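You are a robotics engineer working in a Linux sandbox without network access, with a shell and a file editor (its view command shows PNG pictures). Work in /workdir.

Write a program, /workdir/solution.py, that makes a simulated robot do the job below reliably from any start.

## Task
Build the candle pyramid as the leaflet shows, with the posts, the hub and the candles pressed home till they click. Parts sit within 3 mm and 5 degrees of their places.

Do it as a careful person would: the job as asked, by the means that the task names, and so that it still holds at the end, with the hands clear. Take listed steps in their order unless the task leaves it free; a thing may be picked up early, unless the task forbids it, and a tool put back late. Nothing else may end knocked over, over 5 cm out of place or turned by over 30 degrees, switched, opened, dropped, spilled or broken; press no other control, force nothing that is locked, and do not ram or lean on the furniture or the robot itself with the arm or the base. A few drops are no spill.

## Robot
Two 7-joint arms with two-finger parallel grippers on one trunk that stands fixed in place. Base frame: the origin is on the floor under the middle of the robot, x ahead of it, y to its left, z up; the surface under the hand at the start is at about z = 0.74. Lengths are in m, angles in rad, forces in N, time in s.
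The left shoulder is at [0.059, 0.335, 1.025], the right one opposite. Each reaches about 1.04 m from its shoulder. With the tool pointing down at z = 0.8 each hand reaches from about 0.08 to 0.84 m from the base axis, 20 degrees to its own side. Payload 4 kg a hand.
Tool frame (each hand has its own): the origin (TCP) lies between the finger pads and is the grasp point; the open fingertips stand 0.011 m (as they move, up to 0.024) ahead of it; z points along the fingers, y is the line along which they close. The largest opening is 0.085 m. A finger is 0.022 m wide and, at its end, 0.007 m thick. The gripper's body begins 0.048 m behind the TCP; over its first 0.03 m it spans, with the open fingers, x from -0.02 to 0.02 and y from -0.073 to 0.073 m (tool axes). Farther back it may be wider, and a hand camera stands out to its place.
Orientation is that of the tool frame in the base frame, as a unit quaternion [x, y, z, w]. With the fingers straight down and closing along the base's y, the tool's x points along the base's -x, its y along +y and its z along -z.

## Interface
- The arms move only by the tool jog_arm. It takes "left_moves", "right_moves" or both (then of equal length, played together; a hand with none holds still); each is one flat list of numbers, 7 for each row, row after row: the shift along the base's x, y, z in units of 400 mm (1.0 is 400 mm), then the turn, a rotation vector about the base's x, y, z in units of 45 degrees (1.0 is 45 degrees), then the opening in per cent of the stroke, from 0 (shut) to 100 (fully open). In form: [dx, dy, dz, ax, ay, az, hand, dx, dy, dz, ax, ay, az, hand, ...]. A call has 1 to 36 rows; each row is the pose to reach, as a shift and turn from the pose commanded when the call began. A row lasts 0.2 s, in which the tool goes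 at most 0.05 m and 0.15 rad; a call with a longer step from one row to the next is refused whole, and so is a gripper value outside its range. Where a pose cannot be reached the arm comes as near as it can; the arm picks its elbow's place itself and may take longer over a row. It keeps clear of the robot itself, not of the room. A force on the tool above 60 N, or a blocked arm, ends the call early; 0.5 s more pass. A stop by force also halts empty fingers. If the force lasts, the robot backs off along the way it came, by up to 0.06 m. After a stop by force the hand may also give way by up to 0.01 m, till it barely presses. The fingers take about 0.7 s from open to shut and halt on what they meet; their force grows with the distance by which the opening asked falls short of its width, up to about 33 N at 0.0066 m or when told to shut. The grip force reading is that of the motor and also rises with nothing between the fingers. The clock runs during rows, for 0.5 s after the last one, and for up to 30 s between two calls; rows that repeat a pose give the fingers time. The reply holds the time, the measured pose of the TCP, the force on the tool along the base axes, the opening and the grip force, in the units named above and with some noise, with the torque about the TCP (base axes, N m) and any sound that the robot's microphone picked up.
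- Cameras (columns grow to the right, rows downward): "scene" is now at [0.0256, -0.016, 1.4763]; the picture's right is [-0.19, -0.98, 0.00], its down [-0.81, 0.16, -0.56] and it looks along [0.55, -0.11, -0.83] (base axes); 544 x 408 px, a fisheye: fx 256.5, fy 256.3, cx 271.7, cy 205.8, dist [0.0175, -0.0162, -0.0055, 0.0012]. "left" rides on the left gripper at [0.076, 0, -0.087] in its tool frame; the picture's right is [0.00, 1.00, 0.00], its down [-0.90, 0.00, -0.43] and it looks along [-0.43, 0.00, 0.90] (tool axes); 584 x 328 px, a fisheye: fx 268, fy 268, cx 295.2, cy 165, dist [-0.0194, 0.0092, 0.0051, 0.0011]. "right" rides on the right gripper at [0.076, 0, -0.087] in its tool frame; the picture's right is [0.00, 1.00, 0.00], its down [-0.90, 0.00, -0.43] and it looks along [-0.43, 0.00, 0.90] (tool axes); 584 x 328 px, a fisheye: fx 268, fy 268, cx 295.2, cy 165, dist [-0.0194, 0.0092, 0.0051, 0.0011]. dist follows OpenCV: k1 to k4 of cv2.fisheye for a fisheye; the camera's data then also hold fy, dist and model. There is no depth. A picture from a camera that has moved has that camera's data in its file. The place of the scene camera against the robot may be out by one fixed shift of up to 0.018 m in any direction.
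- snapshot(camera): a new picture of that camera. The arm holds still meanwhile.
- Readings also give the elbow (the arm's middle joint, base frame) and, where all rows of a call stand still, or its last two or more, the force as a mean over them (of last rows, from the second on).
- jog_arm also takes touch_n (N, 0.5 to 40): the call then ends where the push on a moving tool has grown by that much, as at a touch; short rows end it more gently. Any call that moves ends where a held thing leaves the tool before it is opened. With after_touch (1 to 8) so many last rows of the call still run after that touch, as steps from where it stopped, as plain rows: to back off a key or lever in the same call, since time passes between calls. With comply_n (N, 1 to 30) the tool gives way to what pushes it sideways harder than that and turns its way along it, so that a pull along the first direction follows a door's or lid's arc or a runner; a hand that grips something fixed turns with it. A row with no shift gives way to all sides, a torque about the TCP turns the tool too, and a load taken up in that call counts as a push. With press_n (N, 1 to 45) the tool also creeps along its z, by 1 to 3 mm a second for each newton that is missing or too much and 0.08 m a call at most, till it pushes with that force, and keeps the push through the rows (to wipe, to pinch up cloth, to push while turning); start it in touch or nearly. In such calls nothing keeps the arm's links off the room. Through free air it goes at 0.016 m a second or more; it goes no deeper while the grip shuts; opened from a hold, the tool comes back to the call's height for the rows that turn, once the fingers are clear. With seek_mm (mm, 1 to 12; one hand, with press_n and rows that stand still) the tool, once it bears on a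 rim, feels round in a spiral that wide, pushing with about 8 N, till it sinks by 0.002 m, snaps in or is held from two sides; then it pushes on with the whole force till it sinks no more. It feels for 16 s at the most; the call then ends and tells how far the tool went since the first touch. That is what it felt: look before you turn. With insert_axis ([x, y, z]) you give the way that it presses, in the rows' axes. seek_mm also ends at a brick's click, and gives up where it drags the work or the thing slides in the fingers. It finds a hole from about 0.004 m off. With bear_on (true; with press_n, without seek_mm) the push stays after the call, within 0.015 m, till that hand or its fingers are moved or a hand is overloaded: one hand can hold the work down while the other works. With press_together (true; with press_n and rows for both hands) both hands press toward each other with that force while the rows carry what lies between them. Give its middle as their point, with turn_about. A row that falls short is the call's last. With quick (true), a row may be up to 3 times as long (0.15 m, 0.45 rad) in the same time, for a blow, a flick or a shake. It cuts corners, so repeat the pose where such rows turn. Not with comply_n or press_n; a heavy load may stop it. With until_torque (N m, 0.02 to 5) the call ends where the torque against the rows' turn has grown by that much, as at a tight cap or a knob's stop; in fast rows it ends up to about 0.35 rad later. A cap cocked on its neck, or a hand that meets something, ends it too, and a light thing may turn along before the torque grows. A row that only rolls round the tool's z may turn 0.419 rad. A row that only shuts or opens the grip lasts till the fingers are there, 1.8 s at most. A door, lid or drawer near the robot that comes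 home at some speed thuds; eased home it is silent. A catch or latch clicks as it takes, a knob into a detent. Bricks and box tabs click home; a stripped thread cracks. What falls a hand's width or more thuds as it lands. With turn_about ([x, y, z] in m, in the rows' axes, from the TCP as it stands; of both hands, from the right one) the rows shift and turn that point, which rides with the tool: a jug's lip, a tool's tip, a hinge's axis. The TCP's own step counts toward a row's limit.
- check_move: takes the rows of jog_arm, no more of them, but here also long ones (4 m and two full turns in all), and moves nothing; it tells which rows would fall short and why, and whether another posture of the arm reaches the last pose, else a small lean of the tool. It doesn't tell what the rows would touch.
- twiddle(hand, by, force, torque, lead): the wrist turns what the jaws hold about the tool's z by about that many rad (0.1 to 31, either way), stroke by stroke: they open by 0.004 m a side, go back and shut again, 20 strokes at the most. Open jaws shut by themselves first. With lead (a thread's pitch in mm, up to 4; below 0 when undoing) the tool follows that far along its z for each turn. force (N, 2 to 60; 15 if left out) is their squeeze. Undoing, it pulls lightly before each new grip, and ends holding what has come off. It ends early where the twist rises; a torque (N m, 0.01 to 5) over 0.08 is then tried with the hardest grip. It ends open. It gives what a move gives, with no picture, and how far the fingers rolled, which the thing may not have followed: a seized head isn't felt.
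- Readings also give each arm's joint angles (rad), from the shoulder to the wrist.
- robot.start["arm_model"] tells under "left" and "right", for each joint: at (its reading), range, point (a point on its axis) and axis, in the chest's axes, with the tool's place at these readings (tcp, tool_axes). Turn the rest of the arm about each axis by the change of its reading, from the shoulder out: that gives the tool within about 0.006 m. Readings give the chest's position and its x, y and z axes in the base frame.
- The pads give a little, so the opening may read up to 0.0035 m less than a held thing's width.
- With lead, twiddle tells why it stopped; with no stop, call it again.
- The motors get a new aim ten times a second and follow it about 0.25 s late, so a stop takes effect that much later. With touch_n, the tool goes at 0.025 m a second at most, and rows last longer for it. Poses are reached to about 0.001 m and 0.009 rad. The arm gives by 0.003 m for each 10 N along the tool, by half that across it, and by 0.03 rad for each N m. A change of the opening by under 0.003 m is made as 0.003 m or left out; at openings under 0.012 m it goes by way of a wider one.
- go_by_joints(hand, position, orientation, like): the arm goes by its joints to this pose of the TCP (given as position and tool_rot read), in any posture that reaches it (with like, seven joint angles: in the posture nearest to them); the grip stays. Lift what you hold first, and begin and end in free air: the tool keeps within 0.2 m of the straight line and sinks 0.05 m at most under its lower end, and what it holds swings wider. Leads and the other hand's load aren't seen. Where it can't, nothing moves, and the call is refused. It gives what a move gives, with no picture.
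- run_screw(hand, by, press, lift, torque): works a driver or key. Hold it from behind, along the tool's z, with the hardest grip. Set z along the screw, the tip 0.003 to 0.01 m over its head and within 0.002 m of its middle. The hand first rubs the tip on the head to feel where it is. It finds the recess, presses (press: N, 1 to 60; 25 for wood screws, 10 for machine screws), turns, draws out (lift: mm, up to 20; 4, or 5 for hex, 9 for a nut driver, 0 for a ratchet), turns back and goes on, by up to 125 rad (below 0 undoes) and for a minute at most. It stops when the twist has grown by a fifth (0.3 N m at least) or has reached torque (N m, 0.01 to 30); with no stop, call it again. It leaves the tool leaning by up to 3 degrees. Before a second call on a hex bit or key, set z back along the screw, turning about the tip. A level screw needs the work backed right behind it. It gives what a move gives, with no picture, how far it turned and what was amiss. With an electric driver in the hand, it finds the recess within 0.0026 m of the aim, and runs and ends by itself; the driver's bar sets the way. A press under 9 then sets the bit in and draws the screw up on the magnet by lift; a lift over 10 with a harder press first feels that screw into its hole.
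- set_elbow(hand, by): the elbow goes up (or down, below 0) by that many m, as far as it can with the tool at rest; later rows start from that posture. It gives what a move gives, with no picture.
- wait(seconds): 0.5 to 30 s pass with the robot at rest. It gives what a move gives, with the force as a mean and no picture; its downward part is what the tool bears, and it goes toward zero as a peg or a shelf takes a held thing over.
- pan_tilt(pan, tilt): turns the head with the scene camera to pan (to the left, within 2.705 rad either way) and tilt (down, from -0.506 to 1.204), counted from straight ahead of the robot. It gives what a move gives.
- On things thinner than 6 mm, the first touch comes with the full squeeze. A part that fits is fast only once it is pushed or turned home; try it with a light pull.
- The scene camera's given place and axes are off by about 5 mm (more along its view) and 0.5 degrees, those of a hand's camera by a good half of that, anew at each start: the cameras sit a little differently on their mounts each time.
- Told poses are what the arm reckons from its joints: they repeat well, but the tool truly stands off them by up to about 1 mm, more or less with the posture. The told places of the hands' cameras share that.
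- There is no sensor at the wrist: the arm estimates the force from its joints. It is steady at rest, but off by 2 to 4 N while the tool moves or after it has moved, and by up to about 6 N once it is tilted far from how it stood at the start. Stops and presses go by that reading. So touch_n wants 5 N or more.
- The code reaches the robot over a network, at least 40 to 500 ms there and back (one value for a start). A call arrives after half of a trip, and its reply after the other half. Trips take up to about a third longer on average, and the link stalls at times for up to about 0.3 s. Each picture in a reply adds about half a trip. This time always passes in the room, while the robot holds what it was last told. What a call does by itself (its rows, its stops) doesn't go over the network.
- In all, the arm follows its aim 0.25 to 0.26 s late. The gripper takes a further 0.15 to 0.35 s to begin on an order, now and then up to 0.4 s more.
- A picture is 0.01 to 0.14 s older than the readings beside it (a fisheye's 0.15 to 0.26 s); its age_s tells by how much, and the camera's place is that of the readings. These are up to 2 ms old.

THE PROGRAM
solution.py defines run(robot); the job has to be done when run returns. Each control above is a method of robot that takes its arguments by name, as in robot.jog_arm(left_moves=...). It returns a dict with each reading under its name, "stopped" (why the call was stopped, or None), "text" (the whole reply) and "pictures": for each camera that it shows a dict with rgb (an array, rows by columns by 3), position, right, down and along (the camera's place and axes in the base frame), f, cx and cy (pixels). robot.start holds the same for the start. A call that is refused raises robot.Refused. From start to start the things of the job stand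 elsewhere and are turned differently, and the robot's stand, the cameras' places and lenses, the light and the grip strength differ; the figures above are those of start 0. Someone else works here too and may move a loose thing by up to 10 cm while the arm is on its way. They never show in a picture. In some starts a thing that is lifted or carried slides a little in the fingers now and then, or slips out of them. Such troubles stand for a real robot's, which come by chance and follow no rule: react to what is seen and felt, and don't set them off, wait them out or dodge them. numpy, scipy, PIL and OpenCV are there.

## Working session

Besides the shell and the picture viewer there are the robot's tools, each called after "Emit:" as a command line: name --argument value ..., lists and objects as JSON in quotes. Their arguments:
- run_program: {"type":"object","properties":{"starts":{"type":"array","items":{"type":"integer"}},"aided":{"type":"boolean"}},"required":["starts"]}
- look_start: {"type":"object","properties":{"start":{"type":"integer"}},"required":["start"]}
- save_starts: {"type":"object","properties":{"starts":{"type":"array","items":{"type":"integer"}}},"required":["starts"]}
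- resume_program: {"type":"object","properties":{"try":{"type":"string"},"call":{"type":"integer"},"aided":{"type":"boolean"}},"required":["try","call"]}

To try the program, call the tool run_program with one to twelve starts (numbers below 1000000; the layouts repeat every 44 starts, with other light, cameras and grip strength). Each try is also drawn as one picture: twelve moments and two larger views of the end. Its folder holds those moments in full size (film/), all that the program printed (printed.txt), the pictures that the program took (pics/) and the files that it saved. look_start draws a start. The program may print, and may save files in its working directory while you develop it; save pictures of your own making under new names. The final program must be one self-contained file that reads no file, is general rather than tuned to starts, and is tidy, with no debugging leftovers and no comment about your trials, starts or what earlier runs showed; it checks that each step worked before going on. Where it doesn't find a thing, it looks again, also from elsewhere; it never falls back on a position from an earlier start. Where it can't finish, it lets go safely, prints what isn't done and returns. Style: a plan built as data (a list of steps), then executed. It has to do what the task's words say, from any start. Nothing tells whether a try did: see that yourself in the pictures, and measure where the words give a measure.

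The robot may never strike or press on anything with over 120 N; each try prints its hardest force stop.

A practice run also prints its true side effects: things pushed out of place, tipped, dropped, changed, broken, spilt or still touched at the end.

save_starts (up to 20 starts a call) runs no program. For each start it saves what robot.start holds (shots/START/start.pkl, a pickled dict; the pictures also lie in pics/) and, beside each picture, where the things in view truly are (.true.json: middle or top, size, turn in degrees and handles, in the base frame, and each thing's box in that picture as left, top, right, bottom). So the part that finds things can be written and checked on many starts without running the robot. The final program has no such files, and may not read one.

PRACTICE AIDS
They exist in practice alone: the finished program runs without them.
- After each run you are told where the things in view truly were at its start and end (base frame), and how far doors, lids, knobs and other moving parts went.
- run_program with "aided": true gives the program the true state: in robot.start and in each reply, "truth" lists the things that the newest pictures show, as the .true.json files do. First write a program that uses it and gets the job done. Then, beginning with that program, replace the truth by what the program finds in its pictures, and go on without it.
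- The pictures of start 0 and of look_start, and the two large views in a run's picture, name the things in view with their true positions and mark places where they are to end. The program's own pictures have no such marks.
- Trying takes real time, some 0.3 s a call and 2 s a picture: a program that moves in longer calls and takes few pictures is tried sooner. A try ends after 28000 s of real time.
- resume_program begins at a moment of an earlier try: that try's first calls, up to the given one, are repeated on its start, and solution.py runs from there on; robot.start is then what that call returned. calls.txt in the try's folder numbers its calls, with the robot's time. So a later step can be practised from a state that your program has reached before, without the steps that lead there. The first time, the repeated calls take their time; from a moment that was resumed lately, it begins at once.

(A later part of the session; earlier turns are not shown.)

```bash
cd /workdir/dev; cat src/80_work.py
```

```text
# ---------------------------------------------------------------- handling

HOVER = 20 * MM         # a part waits this far over the mouth of its seat
# How far a thing that is in place may be off: sideways, in height (both mm), in tilt and in heading (degrees).
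FOOTING = {"base": (1.5, 0.2, 0.05, 1), "spindle": (0.5, 0.5, 0.15, 5), "hub": (1.5, 1, 0.7, 8),
           "post": (0.5, 0.3, 0.5, 0.1)}
ROCKING = (0.5, 0.5, 1.5, 5)
# The parts that turn, and the angle after which they look the same.
ROTORS = {"spindle": 120 * DEG, "hub": 60 * DEG}
SPINDLE_LEAN = 3.3 * DEG    # till the beam holds it
# Where to try next when a part misses its seat, along the tool's x and y (mm).
NUDGES = [(0, 0), (0, 0), (0, 0), (1.8, 0), (-1.8, 0), (0, 1.5), (0, -1.5), (3.5, 0), (-3.5, 0)]


def close_on(scene, move):
    """Goes in from the stand-off and shuts the fingers on the part."""
    hand, goal = move.hand, move.part.pose @ move.grasp
    hand.glide(backed(goal, 0.04))
    hand.play(line(hand.pose, goal, 0.005) + [goal] * 2, touch_n=9)
    if gap(hand.pose, goal)[0] < 4 * MM:
        hand.set_grip(0)
        note("closed", move.part.name, hand.opening * 1000, "of", move.width * 1000)  #DEV
        if max(move.width - 4 * MM, 0.5 * MM) < hand.opening < move.width + 3 * MM:
            return
    let_go(scene, hand, move.opening)
    raise Trouble(f"the fingers missed the {move.part.name}")


def let_go(scene, hand, opening):
    """Opens the fingers and draws them back."""
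    if hand.load:
        hand.load.ride_on(None)
    hand.load = None
    hand.set_grip(opening)
    room = scene.room(hand)
    ways = [backed(hand.pose, 0.04), backed(hand.pose, 0.025), shifted(hand.pose, UP * 0.04)]
    away = max(ways, key=lambda pose: min(room.leeway(hand, pose), 3 * MM) - (not hand.reaches(pose)))
    hand.play(line(hand.pose, away, 0.015) + [away] * 2)


def take(scene, move):
    """Picks a part up, after a last look whether it is still there."""
    hand, part, before = move.hand, move.part, move.part.pose
    scene.use(hand)
    hand.grip = move.opening
    scene.travel(hand, backed(before @ move.grasp))
    fit({part: freedom(frame(part.middle), 0.5, 0.2, 0.2, 0.5)}, [hand.look()], scene.bodies, (5, 3, 2))
    report("pre", part, before); dev_truth(part)  #DEV
    if part.seen > 20 and (part.support < 0.5 or gap(before, part.pose)[0] > 3 * MM):
        raise Trouble(f"the {part.name} is not where it was")
    close_on(scene, move)
    error = inverse(hand.pose) @ part.pose @ move.grasp
    part.ride_on(hand)
    part.local = frame(error[:3, 3] * (1, 0, 1), turn_between(np.eye(4), error) * (0, 1, 0)) @ inverse(move.grasp)
    hand.load = part
    hand.glide(shifted(hand.pose, UP * LIFT), 0.01)


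def fit_load(scene, hand, views, play, changes=((0, 0),)):
    """Fits what a hand holds, which can slide and swing between the pads; changes are such starts (mm, degrees)."""
    part, pads = hand.load, hand.pose @ frame(UP * 0.016)
    deviations = np.array([play * MM, 0.4 * MM, play * MM, 0.4 * DEG, 1.3 * play * DEG, 0.5 * DEG])
    poses = [shifted(pads @ spin(swing * DEG, 1) @ inverse(pads) @ part.pose, -UP * slide * MM) for slide, swing in changes]
    best_of(part, poses, lambda: fit({part: (pads, deviations)}, views, scene.bodies, (4 * play, 3, 2)))


def look_at_load(scene, hand, doubtful=False):
    """A view past what a hand holds, which is measured in it.

    The hand's own camera hardly tells a slide from a swing, so where the part
    may have moved in the fingers the other hand looks at it too.
    """
    view, part = hand.look(), hand.load
    before = part.pose  #DEV
    fit_load(scene, hand, [view], 1.5)
    report("held", part, before)  #DEV
    steady = copy.copy(part)
    fit_load(scene, hand, [view], 1.5, product((0, 4, 9), (0, 6, -6, 14, -14)))
    doubtful |= part.merit > steady.merit + 0.12 or steady.support < 0.45
    if doubtful: report("DOUBT", part, steady.pose)  #DEV
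    vars(part).update(vars(steady))
    if doubtful:
        with suppress(Trouble):
            views = scene.pictures(scene.other(hand), part, 2, 0.22, earlier=[view])
            fit_load(scene, hand, views, 3, product((0, 7, 14), (0, 8, -8, 16, -16, 28, -28)))
            fit_load(scene, hand, [view], 0.8)
            report("SECOND", part, steady.pose)  #DEV
        scene.use(hand)
    dev_truth(part)  #DEV
    view.carried.append(Body("load", part.shape, part.pose))
    return view


def is_loose(scene, body):
    """Whether this is the spindle while no beam holds it."""
    return body.name == "spindle" and not any(beam.carrier for beam in scene.named("beam"))


def remeasure(scene, bodies, views, reaches=(10, 5, 3, 2)):
    """Fits things that are in place."""
    before = [body.pose for body in bodies]  #DEV
    freedoms = {body: freedom(body.pose, *(ROCKING if is_loose(scene, body) else FOOTING[body.name])) for body in bodies}
    fit(freedoms, views, scene.without(views[0].hand.load), reaches)
    if "track" not in [f.function for f in __import__("inspect").stack(0)]: [report("host", body, pose) for body, pose in zip(bodies, before)]  #DEV


def riders_turn(scene, rotor, riders, views):
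    """How far a rotor has turned, going by the parts on it."""
    found = []
    for angle in sorted(wrap(ROUND), key=abs):
        ghosts = [Body(rider.name, rider.shape, swung(rotor, angle) @ rider.pose) for rider in riders]
        fit({ghost: freedom(rotor.pose, 1, 1, 0.5, 5) for ghost in ghosts}, views, scene.without(*riders), (10, 5, 3, 2))
        turns = [wrap(turn_between(rider.pose, ghost.pose)[2] - angle) for rider, ghost in zip(riders, ghosts)
                 if ghost.seen > 30 and ghost.merit > 0.85]
        found.append((len(turns), angle + np.median(turns or [0])))
        if turns and len(turns) == sum(ghost.seen > 30 for ghost in ghosts):
            break
    if len(found) > 1: note("RIDERS", rotor.name, len(riders), [(n, round(a / DEG)) for n, a in found if n])  #DEV
    return max(found, key=lambda option: option[0])[1]


def track(scene, rotor, views):
    """Measures a rotor, which may have turned, or rocked to another side."""
    before, period = rotor.pose, ROTORS[rotor.name]
    riders = [body for body in scene.bodies if body.carrier is rotor and body.name not in ROTORS]
    refit = partial(remeasure, scene, [rotor], views)
    if is_loose(scene, rotor):
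        upright = placed(spin(heading(before)), before[:3, 3])
        best_of(rotor, [before] + [upright @ frame(rotvec=(*polar(SPINDLE_LEAN, way), 0)) for way in ROUND[::3]], refit)
    angles = [riders_turn(scene, rotor, riders, views)] if riders else np.arange(-period / 2, period / 2, 10 * DEG)
    best_of(rotor, [rotor.pose @ spin(angle) for angle in angles], refit)
    report("track", rotor, before)  #DEV


def turn(scene, move, rotor, angle):
    """Turns the spindle or the hub."""
    hand = move.hand
    scene.use(hand)
    hand.grip = move.opening
    scene.travel(hand, backed(move.part.pose @ move.grasp))
    remeasure(scene, [rotor], [hand.look()], (5, 3, 2))
    close_on(scene, move)
    start = move.part.pose @ move.grasp
    try:
        hand.follow([swung(rotor, part) @ start for part in np.linspace(0, angle, int(abs(angle) / 0.08) + 2)])
    finally:
        turned = spin(turn_between(start, hand.pose)[2])
        for body, pose in [(body, body.pose @ turned) for name in ROTORS for body in scene.named(name) if body.carrier]:
            body.pose = pose
        let_go(scene, hand, move.opening)
    track(scene, rotor, scene.pictures(hand, rotor, 2))


def lay_down(scene, move):
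    """Lays what a hand holds on the mat, or back where it came from."""
    hand, part = move.hand, move.part
    scene.travel(hand, shifted(move.goal @ inverse(part.local), UP * LIFT))
    look_at_load(scene, hand, was_righted(move))
    end = shifted(move.goal @ inverse(part.local), -UP * MM)
    hand.glide(shifted(end, UP * 8 * MM), 0.01)
    hand.play(line(hand.pose, end, 0.002) + [end] * 2, touch_n=6)
    let_go(scene, hand, move.width + RELEASE)
    part.lost = True


def was_righted(move):
    """Whether a move stands up a round part that had fallen; the slanting grip for that is a loose one."""
    return move.part.name in WAISTS and lean(move.origin) > lean(move.goal) + 15 * DEG


def give_up(scene, move):
    """Frees a hand of its load after a mishap."""
    hand, part = move.hand, move.part
    with suppress(Trouble):
        hand.set_grip(0)
        if hand.opening > move.width / 2:
            lay_down(scene, move._replace(goal=move.origin))
    if hand.load:
        hand.set_grip(0)
        if hand.opening > move.width / 2:
            hand.play(line(hand.pose, shifted(hand.pose, -UP * 0.25), 0.008), touch_n=6)
        part.pose = shifted(part.pose, UP * (TABLE_Z - part.points()[:, 2].min()))
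        let_go(scene, hand, move.opening)
        scene.seek(part, hand, *WIDE_LOOK)


def press_down(hand, forces, depth):
    """Pushes harder and harder till it clicks or till depth() shows that the fingers slide."""
    clicks = hand.clicks
    for force in forces:
        hand.play([hand.pose] * 5, press_n=force, insert_axis=[0, 0, -1])
        note("press", force, depth() * 1000, hand.clicks - clicks)  #DEV
        if hand.clicks > clicks or depth() < -4 * MM:
            break
    hand.play([hand.pose] * 5, press_n=3, insert_axis=[0, 0, -1])


def feel_down(scene, hand, touch):
    """Comes down with shut fingers to a pose or a little lower.  Tells whether they met something."""
    scene.use(hand)
    hand.set_grip(0)
    scene.travel(hand, shifted(touch, UP * HOVER))
    below = shifted(touch, -UP * 5 * MM)
    return bool(hand.play(line(hand.pose, below, 0.002) + [below] * 2, touch_n=6)["stopped"])


def press_on_top(scene, part):
    """Presses a part home with the tips of the shut fingers."""
    room = Room(scene.without(part), TABLE_Z)
    top = carry(part.pose, UP * part.shape.skin[:, 2].max())
    tips = [(abs(pitch) / 5, placed(tool_down(yaw, pitch * DEG), top) @ frame((0, -3 * MM, -TIP_CLOSED)))
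            for yaw, pitch in product(ROUND, (0, 6, -6, 12, -12, 20))]
    options = [(cost + hand.effort(pose, shifted(pose, UP * HOVER)), (hand, pose))
               for hand in scene.hands for cost, pose in tips]
    best = cheapest(options, lambda option: room.crowding(option[1], 0))[1]
    if best is None:
        raise Trouble(f"no hand gets at the top of the {part.name}")
    hand, touch = best
    clicks = hand.clicks
    touched = feel_down(scene, hand, touch)
    if touched and hand.clicks == clicks:
        press_down(hand, (20, 28, 36, 45), lambda: hand.pose[2, 3] - touch[2, 3] + 2 * MM)
    part.clicked = hand.clicks > clicks or (touched and abs(hand.pose[2, 3] - touch[2, 3]) < 4 * MM)
    hand.play(line(hand.pose, shifted(touch, UP * HOVER), 0.015))
    if not part.clicked:
        part.lost = True
        raise Trouble(f"the {part.name} did not click")


def drag(scene, part):
    """Draws a part that no grip fits toward the open, under the tips of the shut fingers."""
    best = best_drag(scene, part)
    part.lost = True
    if best is None:
        raise Trouble(f"no hand gets at the {part.name}")
    hand, touch, stroke = best
    note("DRAG", part.name, hand.side, show(touch), stroke * 1000)  #DEV
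    if feel_down(scene, hand, touch):
        end = shifted(hand.pose, stroke)
        hand.play([hand.pose] * 3 + line(hand.pose, end, 0.002) + [end] * 2, press_n=4, insert_axis=[0, 0, -1])
        part.pose = shifted(part.pose, stroke / 2)
    hand.glide(shifted(hand.pose, UP * LIFT), 0.008)


def sits_on(pose, seat, name):
    """Whether a part at a pose sits in a seat; one that is still to be pressed home stands a little proud."""
    distance, angle = gap(pose, seat)
    if HOLDS[name].spins is ROUND or name == "beam":
        angle = lean(inverse(seat) @ pose)
    return distance < 4.5 * MM and angle < 7 * DEG


def is_seated(scene, part, views):
    """Whether the views show a part where it is meant to be, or do not show that place."""
    seen = Body(part.name, part.shape, part.pose)
    fit({seen: freedom(part.pose, 2, 3, 3, 3)}, views, scene.without(part), (8, 5, 3, 2))
    report("CHECK", seen, part.pose); dev_truth(part)  #DEV
    return seen.seen < 30 or (seen.merit > 0.75 and sits_on(seen.pose, part.pose, part.name))


def looks_seated(scene, hand, part):
    """Looks from near by whether a part sits where it should."""
    views = scene.pictures(hand, part, 2)
    for rotor in (part.carrier, part):
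        if rotor.name in ROTORS:
            track(scene, rotor, views)
    return is_seated(scene, part, views)


def unseat(scene, part):
    """A part is not in its seat after all; nor then is what rides on it."""
    for body in [part] + [body for body in scene.bodies if body.rides_on(part)]:
        body.ride_on(None)
        body.lost, body.slack = True, TUMBLED


def review(scene):
    """Looks at the pyramid from all round, measures it anew and finds the parts that have left their seats."""
    base, hand = scene.base, scene.nearer(scene.base)
    for _ in range(2):
        views = scene.pictures(hand, base, 4, 0.28, base.middle + UP * 0.08)
        remeasure(scene, [base], views)
        before = base.pose
        if base.support > 0.5:
            break
        scene.seek(base, hand, 0.35, 0.15)
        base.pose = base.pose @ spin(np.pi * (abs(wrap(heading(base.pose) - heading(before))) > np.pi / 2))
    for part in [part for name in HOLDS for part in scene.named(name)]:
        if part.carrier and part.name in ROTORS:
            track(scene, part, views)
        if part.carrier and not (is_seated(scene, part, views) or any(looks_seated(scene, h, part) for h in scene.hands)):
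            note("UNSEATED", part.name)  #DEV
            unseat(scene, part)


class Fitting:
    """Brings the part that a hand holds into its seat."""

    def __init__(self, scene, step, move):
        self.scene, self.step, self.move = scene, step, move
        self.hand, self.part, self.host = move.hand, move.part, scene.named(step.host)[0]
        self.local = inverse(self.host.pose) @ move.goal
        self.guides = [self.host]

    def seat(self):
        return self.host.pose @ self.local

    def over(self, height):
        """The part's pose on its way in, so high over its seat."""
        return self.seat() @ frame(UP * height)

    def tool(self, height):
        return self.over(height) @ inverse(self.part.local)

    def height(self):
        return (inverse(self.seat()) @ self.part.pose)[2, 3]

    def reconsider(self):
        """Picks seat and heading anew if the part now sits so in the fingers that the hand has no room."""
        hand, hover, room = self.hand, self.step.entry + HOVER, Room(self.scene.without(self.part), TABLE_Z)
        distance, angle = gap(self.part.local, inverse(self.move.grasp))
        if distance < 3 * MM and angle < 3 * DEG:
            return
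        for goals in ([self.seat()], goals_of(self.scene, self.step)):
            poses = [goal @ inverse(self.part.local) for goal in goals]
            pose = best_setting(room, hand, poses, self.move.width, hover)[1]
            if pose is not None:
                self.local = inverse(self.host.pose) @ pose @ self.part.local
                return self.scene.travel(hand, self.tool(hover))
        raise Trouble(f"the {self.part.name} has slid too far in the fingers")

    def aim(self, doubtful):
        """Measures the seat and the part anew and ends just over the mouth."""
        scene, hand, entry = self.scene, self.hand, self.step.entry
        room, views = scene.room(hand), []
        high = self.tool(entry + HOVER)
        sides = [high @ frame((0, side * self.step.aside, 0)) for side in (1, -1) if self.step.aside]
        for pose in [pose for pose in sides if hand.can_follow([pose]) and room.leeway(hand, pose) > 8 * MM] or [high]:
            hand.glide(pose)
            views.append(look_at_load(scene, hand, doubtful and not views))
        remeasure(scene, self.guides, views)
        if self.host.support < 0.3 and self.host.seen > 30:
            raise Trouble(f"the {self.host.name} is not where it was")
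        self.reconsider()
        hand.glide(self.tool(entry + HOVER))
        hand.glide(self.tool(entry + 7 * MM))
        remeasure(scene, self.guides, views + [look_at_load(scene, hand)], (5, 3, 2))

    def lower(self, nudge):
        """Goes down till the part touches.  Tells whether it is in."""
        hand, entry = self.hand, self.step.entry
        aside = hand.pose[:3, :2] @ np.multiply(nudge, MM) * (1, 1, 0)
        for _ in range(2):
            hand.glide(shifted(self.tool(entry + 4 * MM), aside))
        heights = np.linspace(entry + 4 * MM, -7 * MM, min(int(entry / (2 * MM)) + 6, 36))
        hand.play([shifted(self.tool(height), aside) for height in heights], touch_n=6)
        note("TOUCH", self.part.name, nudge, diff(self.seat(), self.part.pose))  #DEV
        if hand.opening < self.move.width / 2:
            raise Trouble(f"the {self.part.name} has left the fingers")
        if self.height() < min(entry / 2, 7 * MM):
            return True
        hand.follow([self.tool(height) for height in np.linspace(self.height(), entry + HOVER, 8)[1:]])
        return False

    def run(self):
        scene, hand, part = self.scene, self.hand, self.part
        scene.travel(hand, self.tool(self.step.entry + HOVER))
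        clicks = hand.clicks
        for attempt, nudge in enumerate(NUDGES):
            self.aim(doubtful=attempt == 2 or (attempt == 0 and was_righted(self.move)))
            if self.lower(nudge):
                break
        else:
            raise Trouble(f"the {part.name} does not go into its seat")
        if self.step.clicks and hand.clicks == clicks:
            press_down(hand, (12, 17, 22, 27), self.height)
        part.pose = self.seat()
        let_go(scene, hand, self.move.width + RELEASE)
        part.clicked = hand.clicks > clicks
        part.ride_on(self.host)
        self.check()

    def check(self):
        scene, part = self.scene, self.part
        if not any(looks_seated(scene, self.hand, part) for _ in range(2)) or part.clicked != self.step.clicks:
            note("UNSEATED", part.name)  #DEV
            unseat(scene, part)


class Threading(Fitting):
    """The beam goes over the tip of the leaning spindle, draws it upright, and then goes onto the posts."""

    def __init__(self, scene, step, move):
        super().__init__(scene, step, move)
        self.spindle, self.posts = scene.named("spindle")[0], scene.named("post")
        self.guides += [self.spindle] + self.posts

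    def seat(self):
        one, other = (carry(post.pose, UP * 0.155) for post in self.posts)
        pose = super().seat()
        along = np.arctan2(other[1] - one[1], other[0] - one[0])
        return placed(spin(wrap(along - heading(pose), np.pi)) @ pose, (*(one + other)[:2] / 2, pose[2, 3]))

    def over(self, height):
        pose = super().over(height)
        rod = carry(self.spindle.pose, UP * min(pose[2, 3] + 6 * MM - self.spindle.pose[2, 3], 0.2))
        return shifted(pose, (rod - pose[:3, 3]) * (1, 1, 0) * np.interp(height, (22 * MM, 34 * MM), (0, 1)))

    def check(self):
        self.spindle.pose = placed(spin(heading(self.spindle.pose)), self.spindle.pose[:3, 3])
        super().check()
```

```bash
cd /workdir/dev; cat src/10_frames.py src/15_dev.py src/25_parts.py src/26_kinds.py src/27_gripper.py src/30_view.py
```

```text
"""Builds the candle pyramid of the leaflet with two arms and their hand cameras.

Every part is found by its colours, measured by fitting its outline to the
pictures, measured again in the fingers, set or pressed into its place and
then checked.  Lengths are in metres, except where shapes are drawn (mm).
"""
import copy
import heapq
from collections import Counter, namedtuple
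from contextlib import suppress
from functools import lru_cache, partial
from itertools import islice, product

import cv2
import numpy as np
from scipy.spatial import cKDTree
from scipy.spatial.transform import Rotation

MM = 0.001
DEG = np.pi / 180
UP = np.array([0.0, 0.0, 1.0])
TABLE_Z = 0.74


class Trouble(Exception):
    """A step did not go as it should."""


def ranked(options, surcharge):
    """Yields (cost, item) options by their cost with a surcharge, which is worked out only where it matters."""
    options = list(options)
    heap = sorted((cost, False, i) for i, (cost, _) in enumerate(options))
    while heap and np.isfinite(heap[0][0]):
        cost, final, i = heapq.heappop(heap)
        if final:
            yield cost, options[i][1]
        else:
            heapq.heappush(heap, (cost + surcharge(options[i][1]), True, i))


def cheapest(options, surcharge):
    return next(ranked(options, surcharge), (np.inf, None))


# ---------------------------------------------------------------- frames

def frame(position=(0, 0, 0), rotvec=(0, 0, 0)):
    pose = np.eye(4)
    pose[:3, :3] = Rotation.from_rotvec(rotvec).as_matrix()
    pose[:3, 3] = position
    return pose


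def spin(angle, axis=2):
    """A turn about one of the three axes."""
    return frame(rotvec=np.eye(3)[axis] * angle)


def inverse(pose):
    return np.linalg.inv(pose)


def carry(pose, points):
    return np.asarray(points) @ pose[:3, :3].T + pose[:3, 3]


def shifted(pose, by):
    return frame(by) @ pose


def placed(pose, position):
    return shifted(pose, np.asarray(position) - pose[:3, 3])


def turn_between(start, end):
    return Rotation.from_matrix(end[:3, :3] @ start[:3, :3].T).as_rotvec()


def gap(one, other):
    """The distance and the angle between two poses."""
    return norm(one[:3, 3] - other[:3, 3]), norm(turn_between(one, other))


def heading(pose):
    return np.arctan2(pose[1, 0], pose[0, 0])


def lean(pose):
    return np.arccos(np.clip(pose[2, 2], -1, 1))


def wrap(angle, period=2 * np.pi):
    return (angle + period / 2) % period - period / 2


def norm(vectors):
    return np.linalg.norm(vectors, axis=-1)


def unit(vectors):
    return vectors / (norm(vectors)[..., None] + 1e-12)


def polar(radius, angle):
    return np.stack([radius * np.cos(angle), radius * np.sin(angle)], -1)


def tool_down(yaw, pitch=0.0):
    """Fingers down.  The camera looks toward yaw; pitch swings the fingertips that way."""
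    return spin(yaw) @ spin(np.pi - pitch, 1)


import pickle, time, warnings  #DEV
warnings.filterwarnings("ignore", "Gimbal")  #DEV
T0 = time.time()  #DEV
np.set_printoptions(suppress=True, linewidth=200, precision=1)  #DEV
DEV = dict(views=[], truth=None, time=0, scene=None, out=open('notes.txt', 'w') if __name__ != 'lib' else None)  #DEV
def note(*a):  #DEV
    print(f"[{DEV['time']:.0f}|{time.time() - T0:.0f}|{time.process_time():.0f}]", *[f"{x:.2f}" if isinstance(x, (float, np.floating)) else x for x in a], file=DEV["out"], flush=True)  #DEV
def show(pose):  #DEV
    return f"{pose[:3, 3] * 1000}{Rotation.from_matrix(pose[:3, :3]).as_euler('ZYX', degrees=True)}"  #DEV
def diff(a, b):  #DEV
    return f"{(b[:3, 3] - a[:3, 3]) * 1000}{turn_between(a, b) / DEG}"  #DEV
def dev_move(hand, poses, options, reply):  #DEV
    DEV["time"] = reply["time"]  #DEV
    extra = [l for l in reply["text"].split("\n") if not l.startswith(("left_", "right_", "chest", "head", "time", "truth", "stopped"))]  #DEV
    note("   mv", hand.side[0], len(poses), hand.pose[:3, 3] * 1000, "err", diff(poses[-1], hand.pose), "w", hand.opening * 1000, "F", hand.force, "q", hand.joints, options or "", (reply["stopped"] or "")[:75], *[e[:300] for e in extra if "joints allow" not in e])  #DEV
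def dev_view(view, picture):  #DEV
    view.index = len(DEV["views"])  #DEV
    DEV["views"].append(dict(picture, hand=view.hand.side, tool=view.hand.pose, opening=view.hand.opening, truth=DEV["truth"], tag="", rgb=cv2.imencode(".png", picture["rgb"])[1]))  #DEV
    dev_state()  #DEV
def dev_state(tag=None):  #DEV
    v = DEV["views"][-1]  #DEV
    v["tag"] = tag or v["tag"]  #DEV
    scene = DEV["scene"]  #DEV
    if scene:  #DEV
        v["bodies"] = [(b.name, b.pose) for b in scene.bodies]  #DEV
        v["mount"] = [h.mount_error for h in scene.hands if h.side == v["hand"]][0]  #DEV
def dev_save():  #DEV
    pickle.dump(DEV["views"], open("log.pkl", "wb"))  #DEV
def report(tag, b, before):  #DEV
    note(tag, b.name, diff(before, b.pose), "sup", b.support, b.contrast, b.seen); dev_state(tag + " " + b.name)  #DEV
def dev_truth(part):  #DEV
    some = [t for t in DEV["truth"] or [] if part.name in t["name"]]  #DEV
    if some:  #DEV
        t = min(some, key=lambda t: norm(t["centre"] - part.middle))  #DEV
        if norm(t["centre"] - part.middle) < 0.04: note("TRUTH", part.name, (t["centre"] - part.middle) * 1000, "yaw", t["yaw"], round(heading(part.pose) / DEG), "tilt", t["tilt"], lean(part.pose) / DEG)  #DEV
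def dev_final():  #DEV
    T = {}  #DEV
    for v in DEV["views"][-4:]:  #DEV
        for t in v["truth"] or []: T[t["name"], *np.round(t["centre"], 2)] = f'{t["name"].split()[-1]}:{t["centre"][2] * 1000:.0f}/{t["tilt"]}'  #DEV
    note("FINAL", *sorted(T.values()))  #DEV
# ---------------------------------------------------------------- the kit

POST_SEATS = [(68, 0), (-68, 0)]
CUP_SEATS = polar(78, np.array([54, 126, 234, 306]) * DEG)
RING_SEATS = polar(31, np.array([30, 150, 270]) * DEG)
VANE_RADIUS = 28
BASE_TOP = 24
STAGE_TOP = 26
HUB_TOP = 18.2
SWEEP = 0.117       # how far the vanes reach out over the base


def base_shape():
    shape = Shape(4).turned([(100, 0), (100, 16.5), (98.3, 20.5), (95.5, 23), (92, BASE_TOP)], BROWN)
    shape.step = 2
    shape.hole(circle(3.9), BASE_TOP)
    for at in POST_SEATS:
        shape.hole(circle(5.1, at), BASE_TOP)
    for at in CUP_SEATS:
        shape.turned([(14.5, BASE_TOP), (14.5, 26.5), (10.6, 26.5), (10.6, 37.5)], BRASS, at, under=False)
        shape.hole(circle(7.3, at), 37.5)
    return shape


def spindle_shape():
    shape = Shape().turned([(1.5, 0), (3.5, 3), (3.5, 20)], BRASS)
    shape.turned([(46.7, 20), (46.7, STAGE_TOP)], PALE)
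    shape.turned([(6.5, STAGE_TOP), (6.5, 120), (3.8, 124.5)], PALE, under=False)
    shape.turned([(3.8, 124.5), (3.8, 190.5), (2.8, 191), (2.8, 198.5), (1, 203)], BRASS, under=False)
    for at in RING_SEATS:
        shape.turned([(13.8, STAGE_TOP), (13.8, 32)], PALE, at, under=False).hole(circle(10.7, at), 32, PALE)
    return shape


def snowman_shape():
    shape = Shape().turned([(8.5, 0), (10, 2), (10, 8)], PALE)
    shape.ball(11.5, 17.7, WHITE).ball(9, 34.2, WHITE).ball(7, 47.4, WHITE, 55)
    shape.turned([(6.6, 41), (6.6, 44)], RED)
    return shape.turned([(8.3, 52.7), (8.3, 54.2), (4.9, 54.2), (4.9, 63)], BLACK)


def tree_shape():
    shape = Shape().turned([(8.5, 0), (10, 2), (10, 8)], PALE)
    tiers = [(12, 8.2), (5.7, 21.2), (10.4, 21.2), (5, 34), (8.2, 34), (4.3, 47), (6.2, 47), (0.5, 60.4)]
    return shape.turned(tiers, GREEN)


def post_shape():
    return Shape().turned([(3.5, 0), (5, 1.5), (5, 13), (10, 13), (10, 29), (6.8, 36), (9.4, 52), (7.2, 126.5),
                           (10, 132.5), (10, 148.2), (4, 148.2), (4, 161), (1.5, 165)], PALE)


def beam_shape():
    shape = Shape(3).prism(rectangle(-85, 85, -13, 13), 0, 12, BROWN)
    for at in POST_SEATS + [(0, 0)]:
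        shape.hole(circle(4.6, at), 12)
    return shape


def candle_shape():
    return Shape().turned([(5.3, 0), (6.9, 2), (6.9, 65.3), (1.8, 74)], RED)


def hub_shape():
    shape = Shape().turned([(37.6, 0), (37.6, HUB_TOP)], BROWN)
    shape.turned([(7.6, HUB_TOP), (7.6, 33), (1, 36)], BRASS, under=False)
    mouth = level(rectangle(VANE_RADIUS - 3.6, VANE_RADIUS + 3.6, -3.6, 3.6), 0)
    for k in range(6):
        shape.hole(carry(spin(k * 60 * DEG), mouth)[:, :2], HUB_TOP)
    return shape


def vane_shape():
    """Its origin is where the peg leaves the root block; the blade points along x."""
    shape = Shape(1.5).prism(rectangle(-5.8, 28, -5.9, 5.9), 0, 11.8, PALE)
    square = rectangle(-3.4, 3.4, -3.4, 3.4)
    shape.prism(square, -11.7, 0, PALE).prism(square, -13.7, -11.7, PALE, foot=square * 0.65)
    half = [(24.7, 9.3), (81.4, 20.5), (84.6, 19.1), (87.4, 16.3), (88.4, 12.8)]
    blade = np.array([(x, -y) for x, y in half] + half[::-1])
    return shape.prism(blade, -1, 1, PALE, frame((0, 0, 5.8), (30.3 * DEG, 0, 0)))


def pyramid_shape():
    """The room that the finished pyramid takes up, wherever its vanes stand."""
    shape = Shape().turned([(SWEEP / MM, 205), (SWEEP / MM, 233)], PALE)
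    return shape.prism(rectangle(-85, 85, -13, 13), 0, 176, PALE).turned([(85, 0), (85, 100)], PALE)


def rack_shape(length, width, height=18):
    return Shape(3).prism(rectangle(-length / 2, length / 2, -width / 2, width / 2), 0, height, PALE)


def leaflet_shape():
    """A folded card; its origin is the middle of its front foot, and it leans back along x."""
    sheet = rectangle(0, 1, -215, 215)
    shape = Shape(6).prism(sheet, 0, 308, WHITE, spin(28 * DEG, 1))
    return shape.prism(sheet, 0, 308, WHITE, frame((289, 0, 0), (0, -28 * DEG, 0)))


# ---------------------------------------------------------------- how things lie

Rest = namedtuple("Rest", "pose yaws slack")
# rests are the ways in which things of a kind are laid out, falls those in which they may land when dropped.
Kind = namedtuple("Kind", "shape count rests falls", defaults=[[]])
# How far a thing may be off a first guess: sideways, in height (both mm) and in tilt (degrees).
FLAT, RACKED, TUMBLED, PROPPED = (5, 0.3, 0.2), (5, 2, 0.7), (6, 3, 6), (30, 0.1, 0.2)


def rest(slack, z=0, pitch=0, roll=0, every=360, period=360):
    """A way to lie on the mat, and the headings to try it in."""
    pose = frame(UP * z * MM) @ spin(pitch * DEG, 1) @ spin(roll * DEG, 0)
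    return Rest(pose, np.arange(0, period, every) * DEG, slack)


def tumbled(*ways, lifts=(0, 22)):
    """Ways to lie after a fall, on the mat and on top of a rack or the base."""
    return [rest(TUMBLED, z + lift, *more) for lift in lifts for z, *more in ways]


UPRIGHT = (0,)
ON_SIDE = {"spindle": (51.7, 104.5), "post": (10, 90), "candle": (6.9, 90), "snowman": (13, 95), "tree": (13.2, 98.5)}
VANE_WAYS = [(13, 11, -30, 10), (6.3, -5.6, -77, 10), (12.8, 0, 167, 10)]
KINDS = {
    "leaflet": Kind(leaflet_shape(), 1, [Rest(np.eye(4), np.arange(-50, 51, 5) * DEG, PROPPED)]),
    "base": Kind(base_shape(), 1, [rest(FLAT, every=8, period=180)]),
    "long rack": Kind(rack_shape(250, 70, 18), 1, [rest(FLAT, every=5, period=180)]),
    "rack": Kind(rack_shape(170, 48, 21), 3, [rest(FLAT, every=6, period=180)]),
    "beam": Kind(beam_shape(), 1, [rest(FLAT, every=6, period=180)],
                 tumbled((0, 0, 0, 6, 180), (13, 0, 90, 6, 180), (12, 8, 0, 6))),
    "hub": Kind(hub_shape(), 1, [rest(FLAT)], tumbled(UPRIGHT, (11, 17, 0, 45), (33, 155, 0, 30))),
    "spindle": Kind(spindle_shape(), 1, [rest(RACKED, 3)], tumbled((*ON_SIDE["spindle"], 0, 8), (0.6, 24, 0, 15))),
    "post": Kind(post_shape(), 2, [rest(RACKED, 5)], tumbled((*ON_SIDE["post"], 0, 6), (10, 82, 0, 6), (32, 98, 0, 6))),
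    "candle": Kind(candle_shape(), 4, [rest(RACKED, 4)], [rest(FLAT), *tumbled((*ON_SIDE["candle"], 0, 10))]),
    "snowman": Kind(snowman_shape(), 1, [rest(FLAT)], tumbled(UPRIGHT, (*ON_SIDE["snowman"], 0, 12))),
    "tree": Kind(tree_shape(), 2, [rest(FLAT)], tumbled(UPRIGHT, (*ON_SIDE["tree"], 0, 12))),
    "vane": Kind(vane_shape(), 6, tumbled(*VANE_WAYS, (22, 0, 0, 10), (13.5, 2, 2, 10), lifts=[0]),
                 tumbled((12, 0, 128.5, 10), (6.7, -8, 90, 10), lifts=[0]) + tumbled(*VANE_WAYS, lifts=[22])),
}


# ---------------------------------------------------------------- the gripper, in its tool frame

FULL_OPENING = 0.085
TIP_CLOSED = 24 * MM


@lru_cache(maxsize=None)
def finger_shape(opening_mm):
    """Both fingers and the palm."""
    gap_side = opening_mm / 2
    tip = np.sqrt(57.15 ** 2 - (gap_side - 4.9) ** 2) - 33
    pad = np.array([(0, 0), (0, -38), (14, -38), (14, -9), (7.5, 0)]) + (gap_side, tip)
    links = np.array([(gap_side + 1, tip - 37), (6, -75), (72, -88), (gap_side + 36, tip - 44)])
    across = frame(rotvec=np.ones(3) * 120 * DEG / np.sqrt(3))
    shape = Shape(50)
    for side in (across, spin(np.pi) @ across):
        shape.prism(pad, -11, 11, BLACK, side).prism(links, -19, 19, BLACK, side)
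    return shape.prism(np.array([(-22, -48), (-40, -70), (-40, -90), (40, -90), (40, -70), (22, -48)]),
                       -20, 20, BLACK, across)


@lru_cache(maxsize=None)
def forearm_shape():
    return Shape(50).prism(circle(55, step=50), 0, 310, BLACK)


@lru_cache(maxsize=None)
def wrist_shape():
    """What lies behind the palm: housing, cameras and wrist."""
    octagon = polar(1.08, (np.arange(8) + 0.5) * 45 * DEG)
    shape = Shape(50).prism(octagon * 39, -150, -80, BLACK).prism(octagon * 50, -360, -150, BLACK)
    shape.prism(rectangle(30, 100, -17, 17), -122, -80, BLACK)
    shape.prism(rectangle(-60, -30, -24, 24), -128, -86, BLACK)
    return shape.prism(rectangle(-75, 75, -48, 48), -186, -148, BLACK)


# ---------------------------------------------------------------- pictures

class View:
    """One picture of a fisheye camera, with the hand that took it and what that carried in front of it."""

    def __init__(self, picture, hand, carried):
        axes = np.column_stack([picture["right"], picture["down"], picture["along"]])
        self.told = frame(picture["position"], Rotation.from_matrix(axes).as_rotvec())
        self.hand, self.carried = hand, carried
        self.focal = np.array([picture["f"], picture["fy"]])
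        self.centre = np.array([picture["cx"], picture["cy"]])
        self.dist = np.array(picture["dist"])
        self.rgb = cv2.GaussianBlur(picture["rgb"].astype(np.float32), (0, 0), 0.6)
        self.size = np.array(self.rgb.shape[1::-1])
        self.colours = colour_chances(self.rgb)

    @property
    def pose(self):
        return self.told @ self.hand.mount_error

    def project(self, points):
        local = carry(inverse(self.pose), points)
        radius = np.hypot(local[..., 0], local[..., 1]) + 1e-12
        angle = np.minimum(np.arctan2(radius, local[..., 2]), 1.4)
        bent = angle * np.polyval([*self.dist[::-1], 1], angle * angle)
        return local[..., :2] * (bent / radius)[..., None] * self.focal + self.centre

    def covers(self, pixels, margin=3):
        inside = ((pixels > margin) & (pixels < self.size - 1 - margin)).all(-1)
        return inside & (norm((pixels - self.centre) / self.focal) < 1.02)

    def silhouette(self, body):
        """The pixels that a body takes up, with a small margin."""
        flat = (np.indices(self.size[::-1] // 2)[::-1].transpose(1, 2, 0) * 2 + 0.5 - self.centre) / self.focal
        angles = np.linspace(0, 1.4, 50)
        angle = np.interp(norm(flat), angles * np.polyval([*self.dist[::-1], 1], angles ** 2), angles)
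        camera = inverse(body.pose) @ self.pose
        far = carry(camera, 2 * np.dstack([unit(flat) * np.sin(angle)[..., None], np.cos(angle)]))
        mask = body.shape.may_hide(far, camera[:3, 3])
        mask[mask] = body.shape.hides(far[mask], camera[:3, 3])
        return cv2.dilate(mask.repeat(2, 0).repeat(2, 1).astype(np.uint8), np.ones((3, 3))) > 0

    @staticmethod
    def sample(image, pixels):
        grid = pixels.astype(np.float32).reshape(-1, pixels.shape[-2], 2)
        values = cv2.remap(image, grid, None, cv2.INTER_LINEAR, borderMode=cv2.BORDER_REPLICATE)
        return values.reshape(pixels.shape[:-1] + image.shape[2:])

    def chance(self, colour, pixels):
        return self.sample(self.colours[colour], pixels) / np.float32(255)
```

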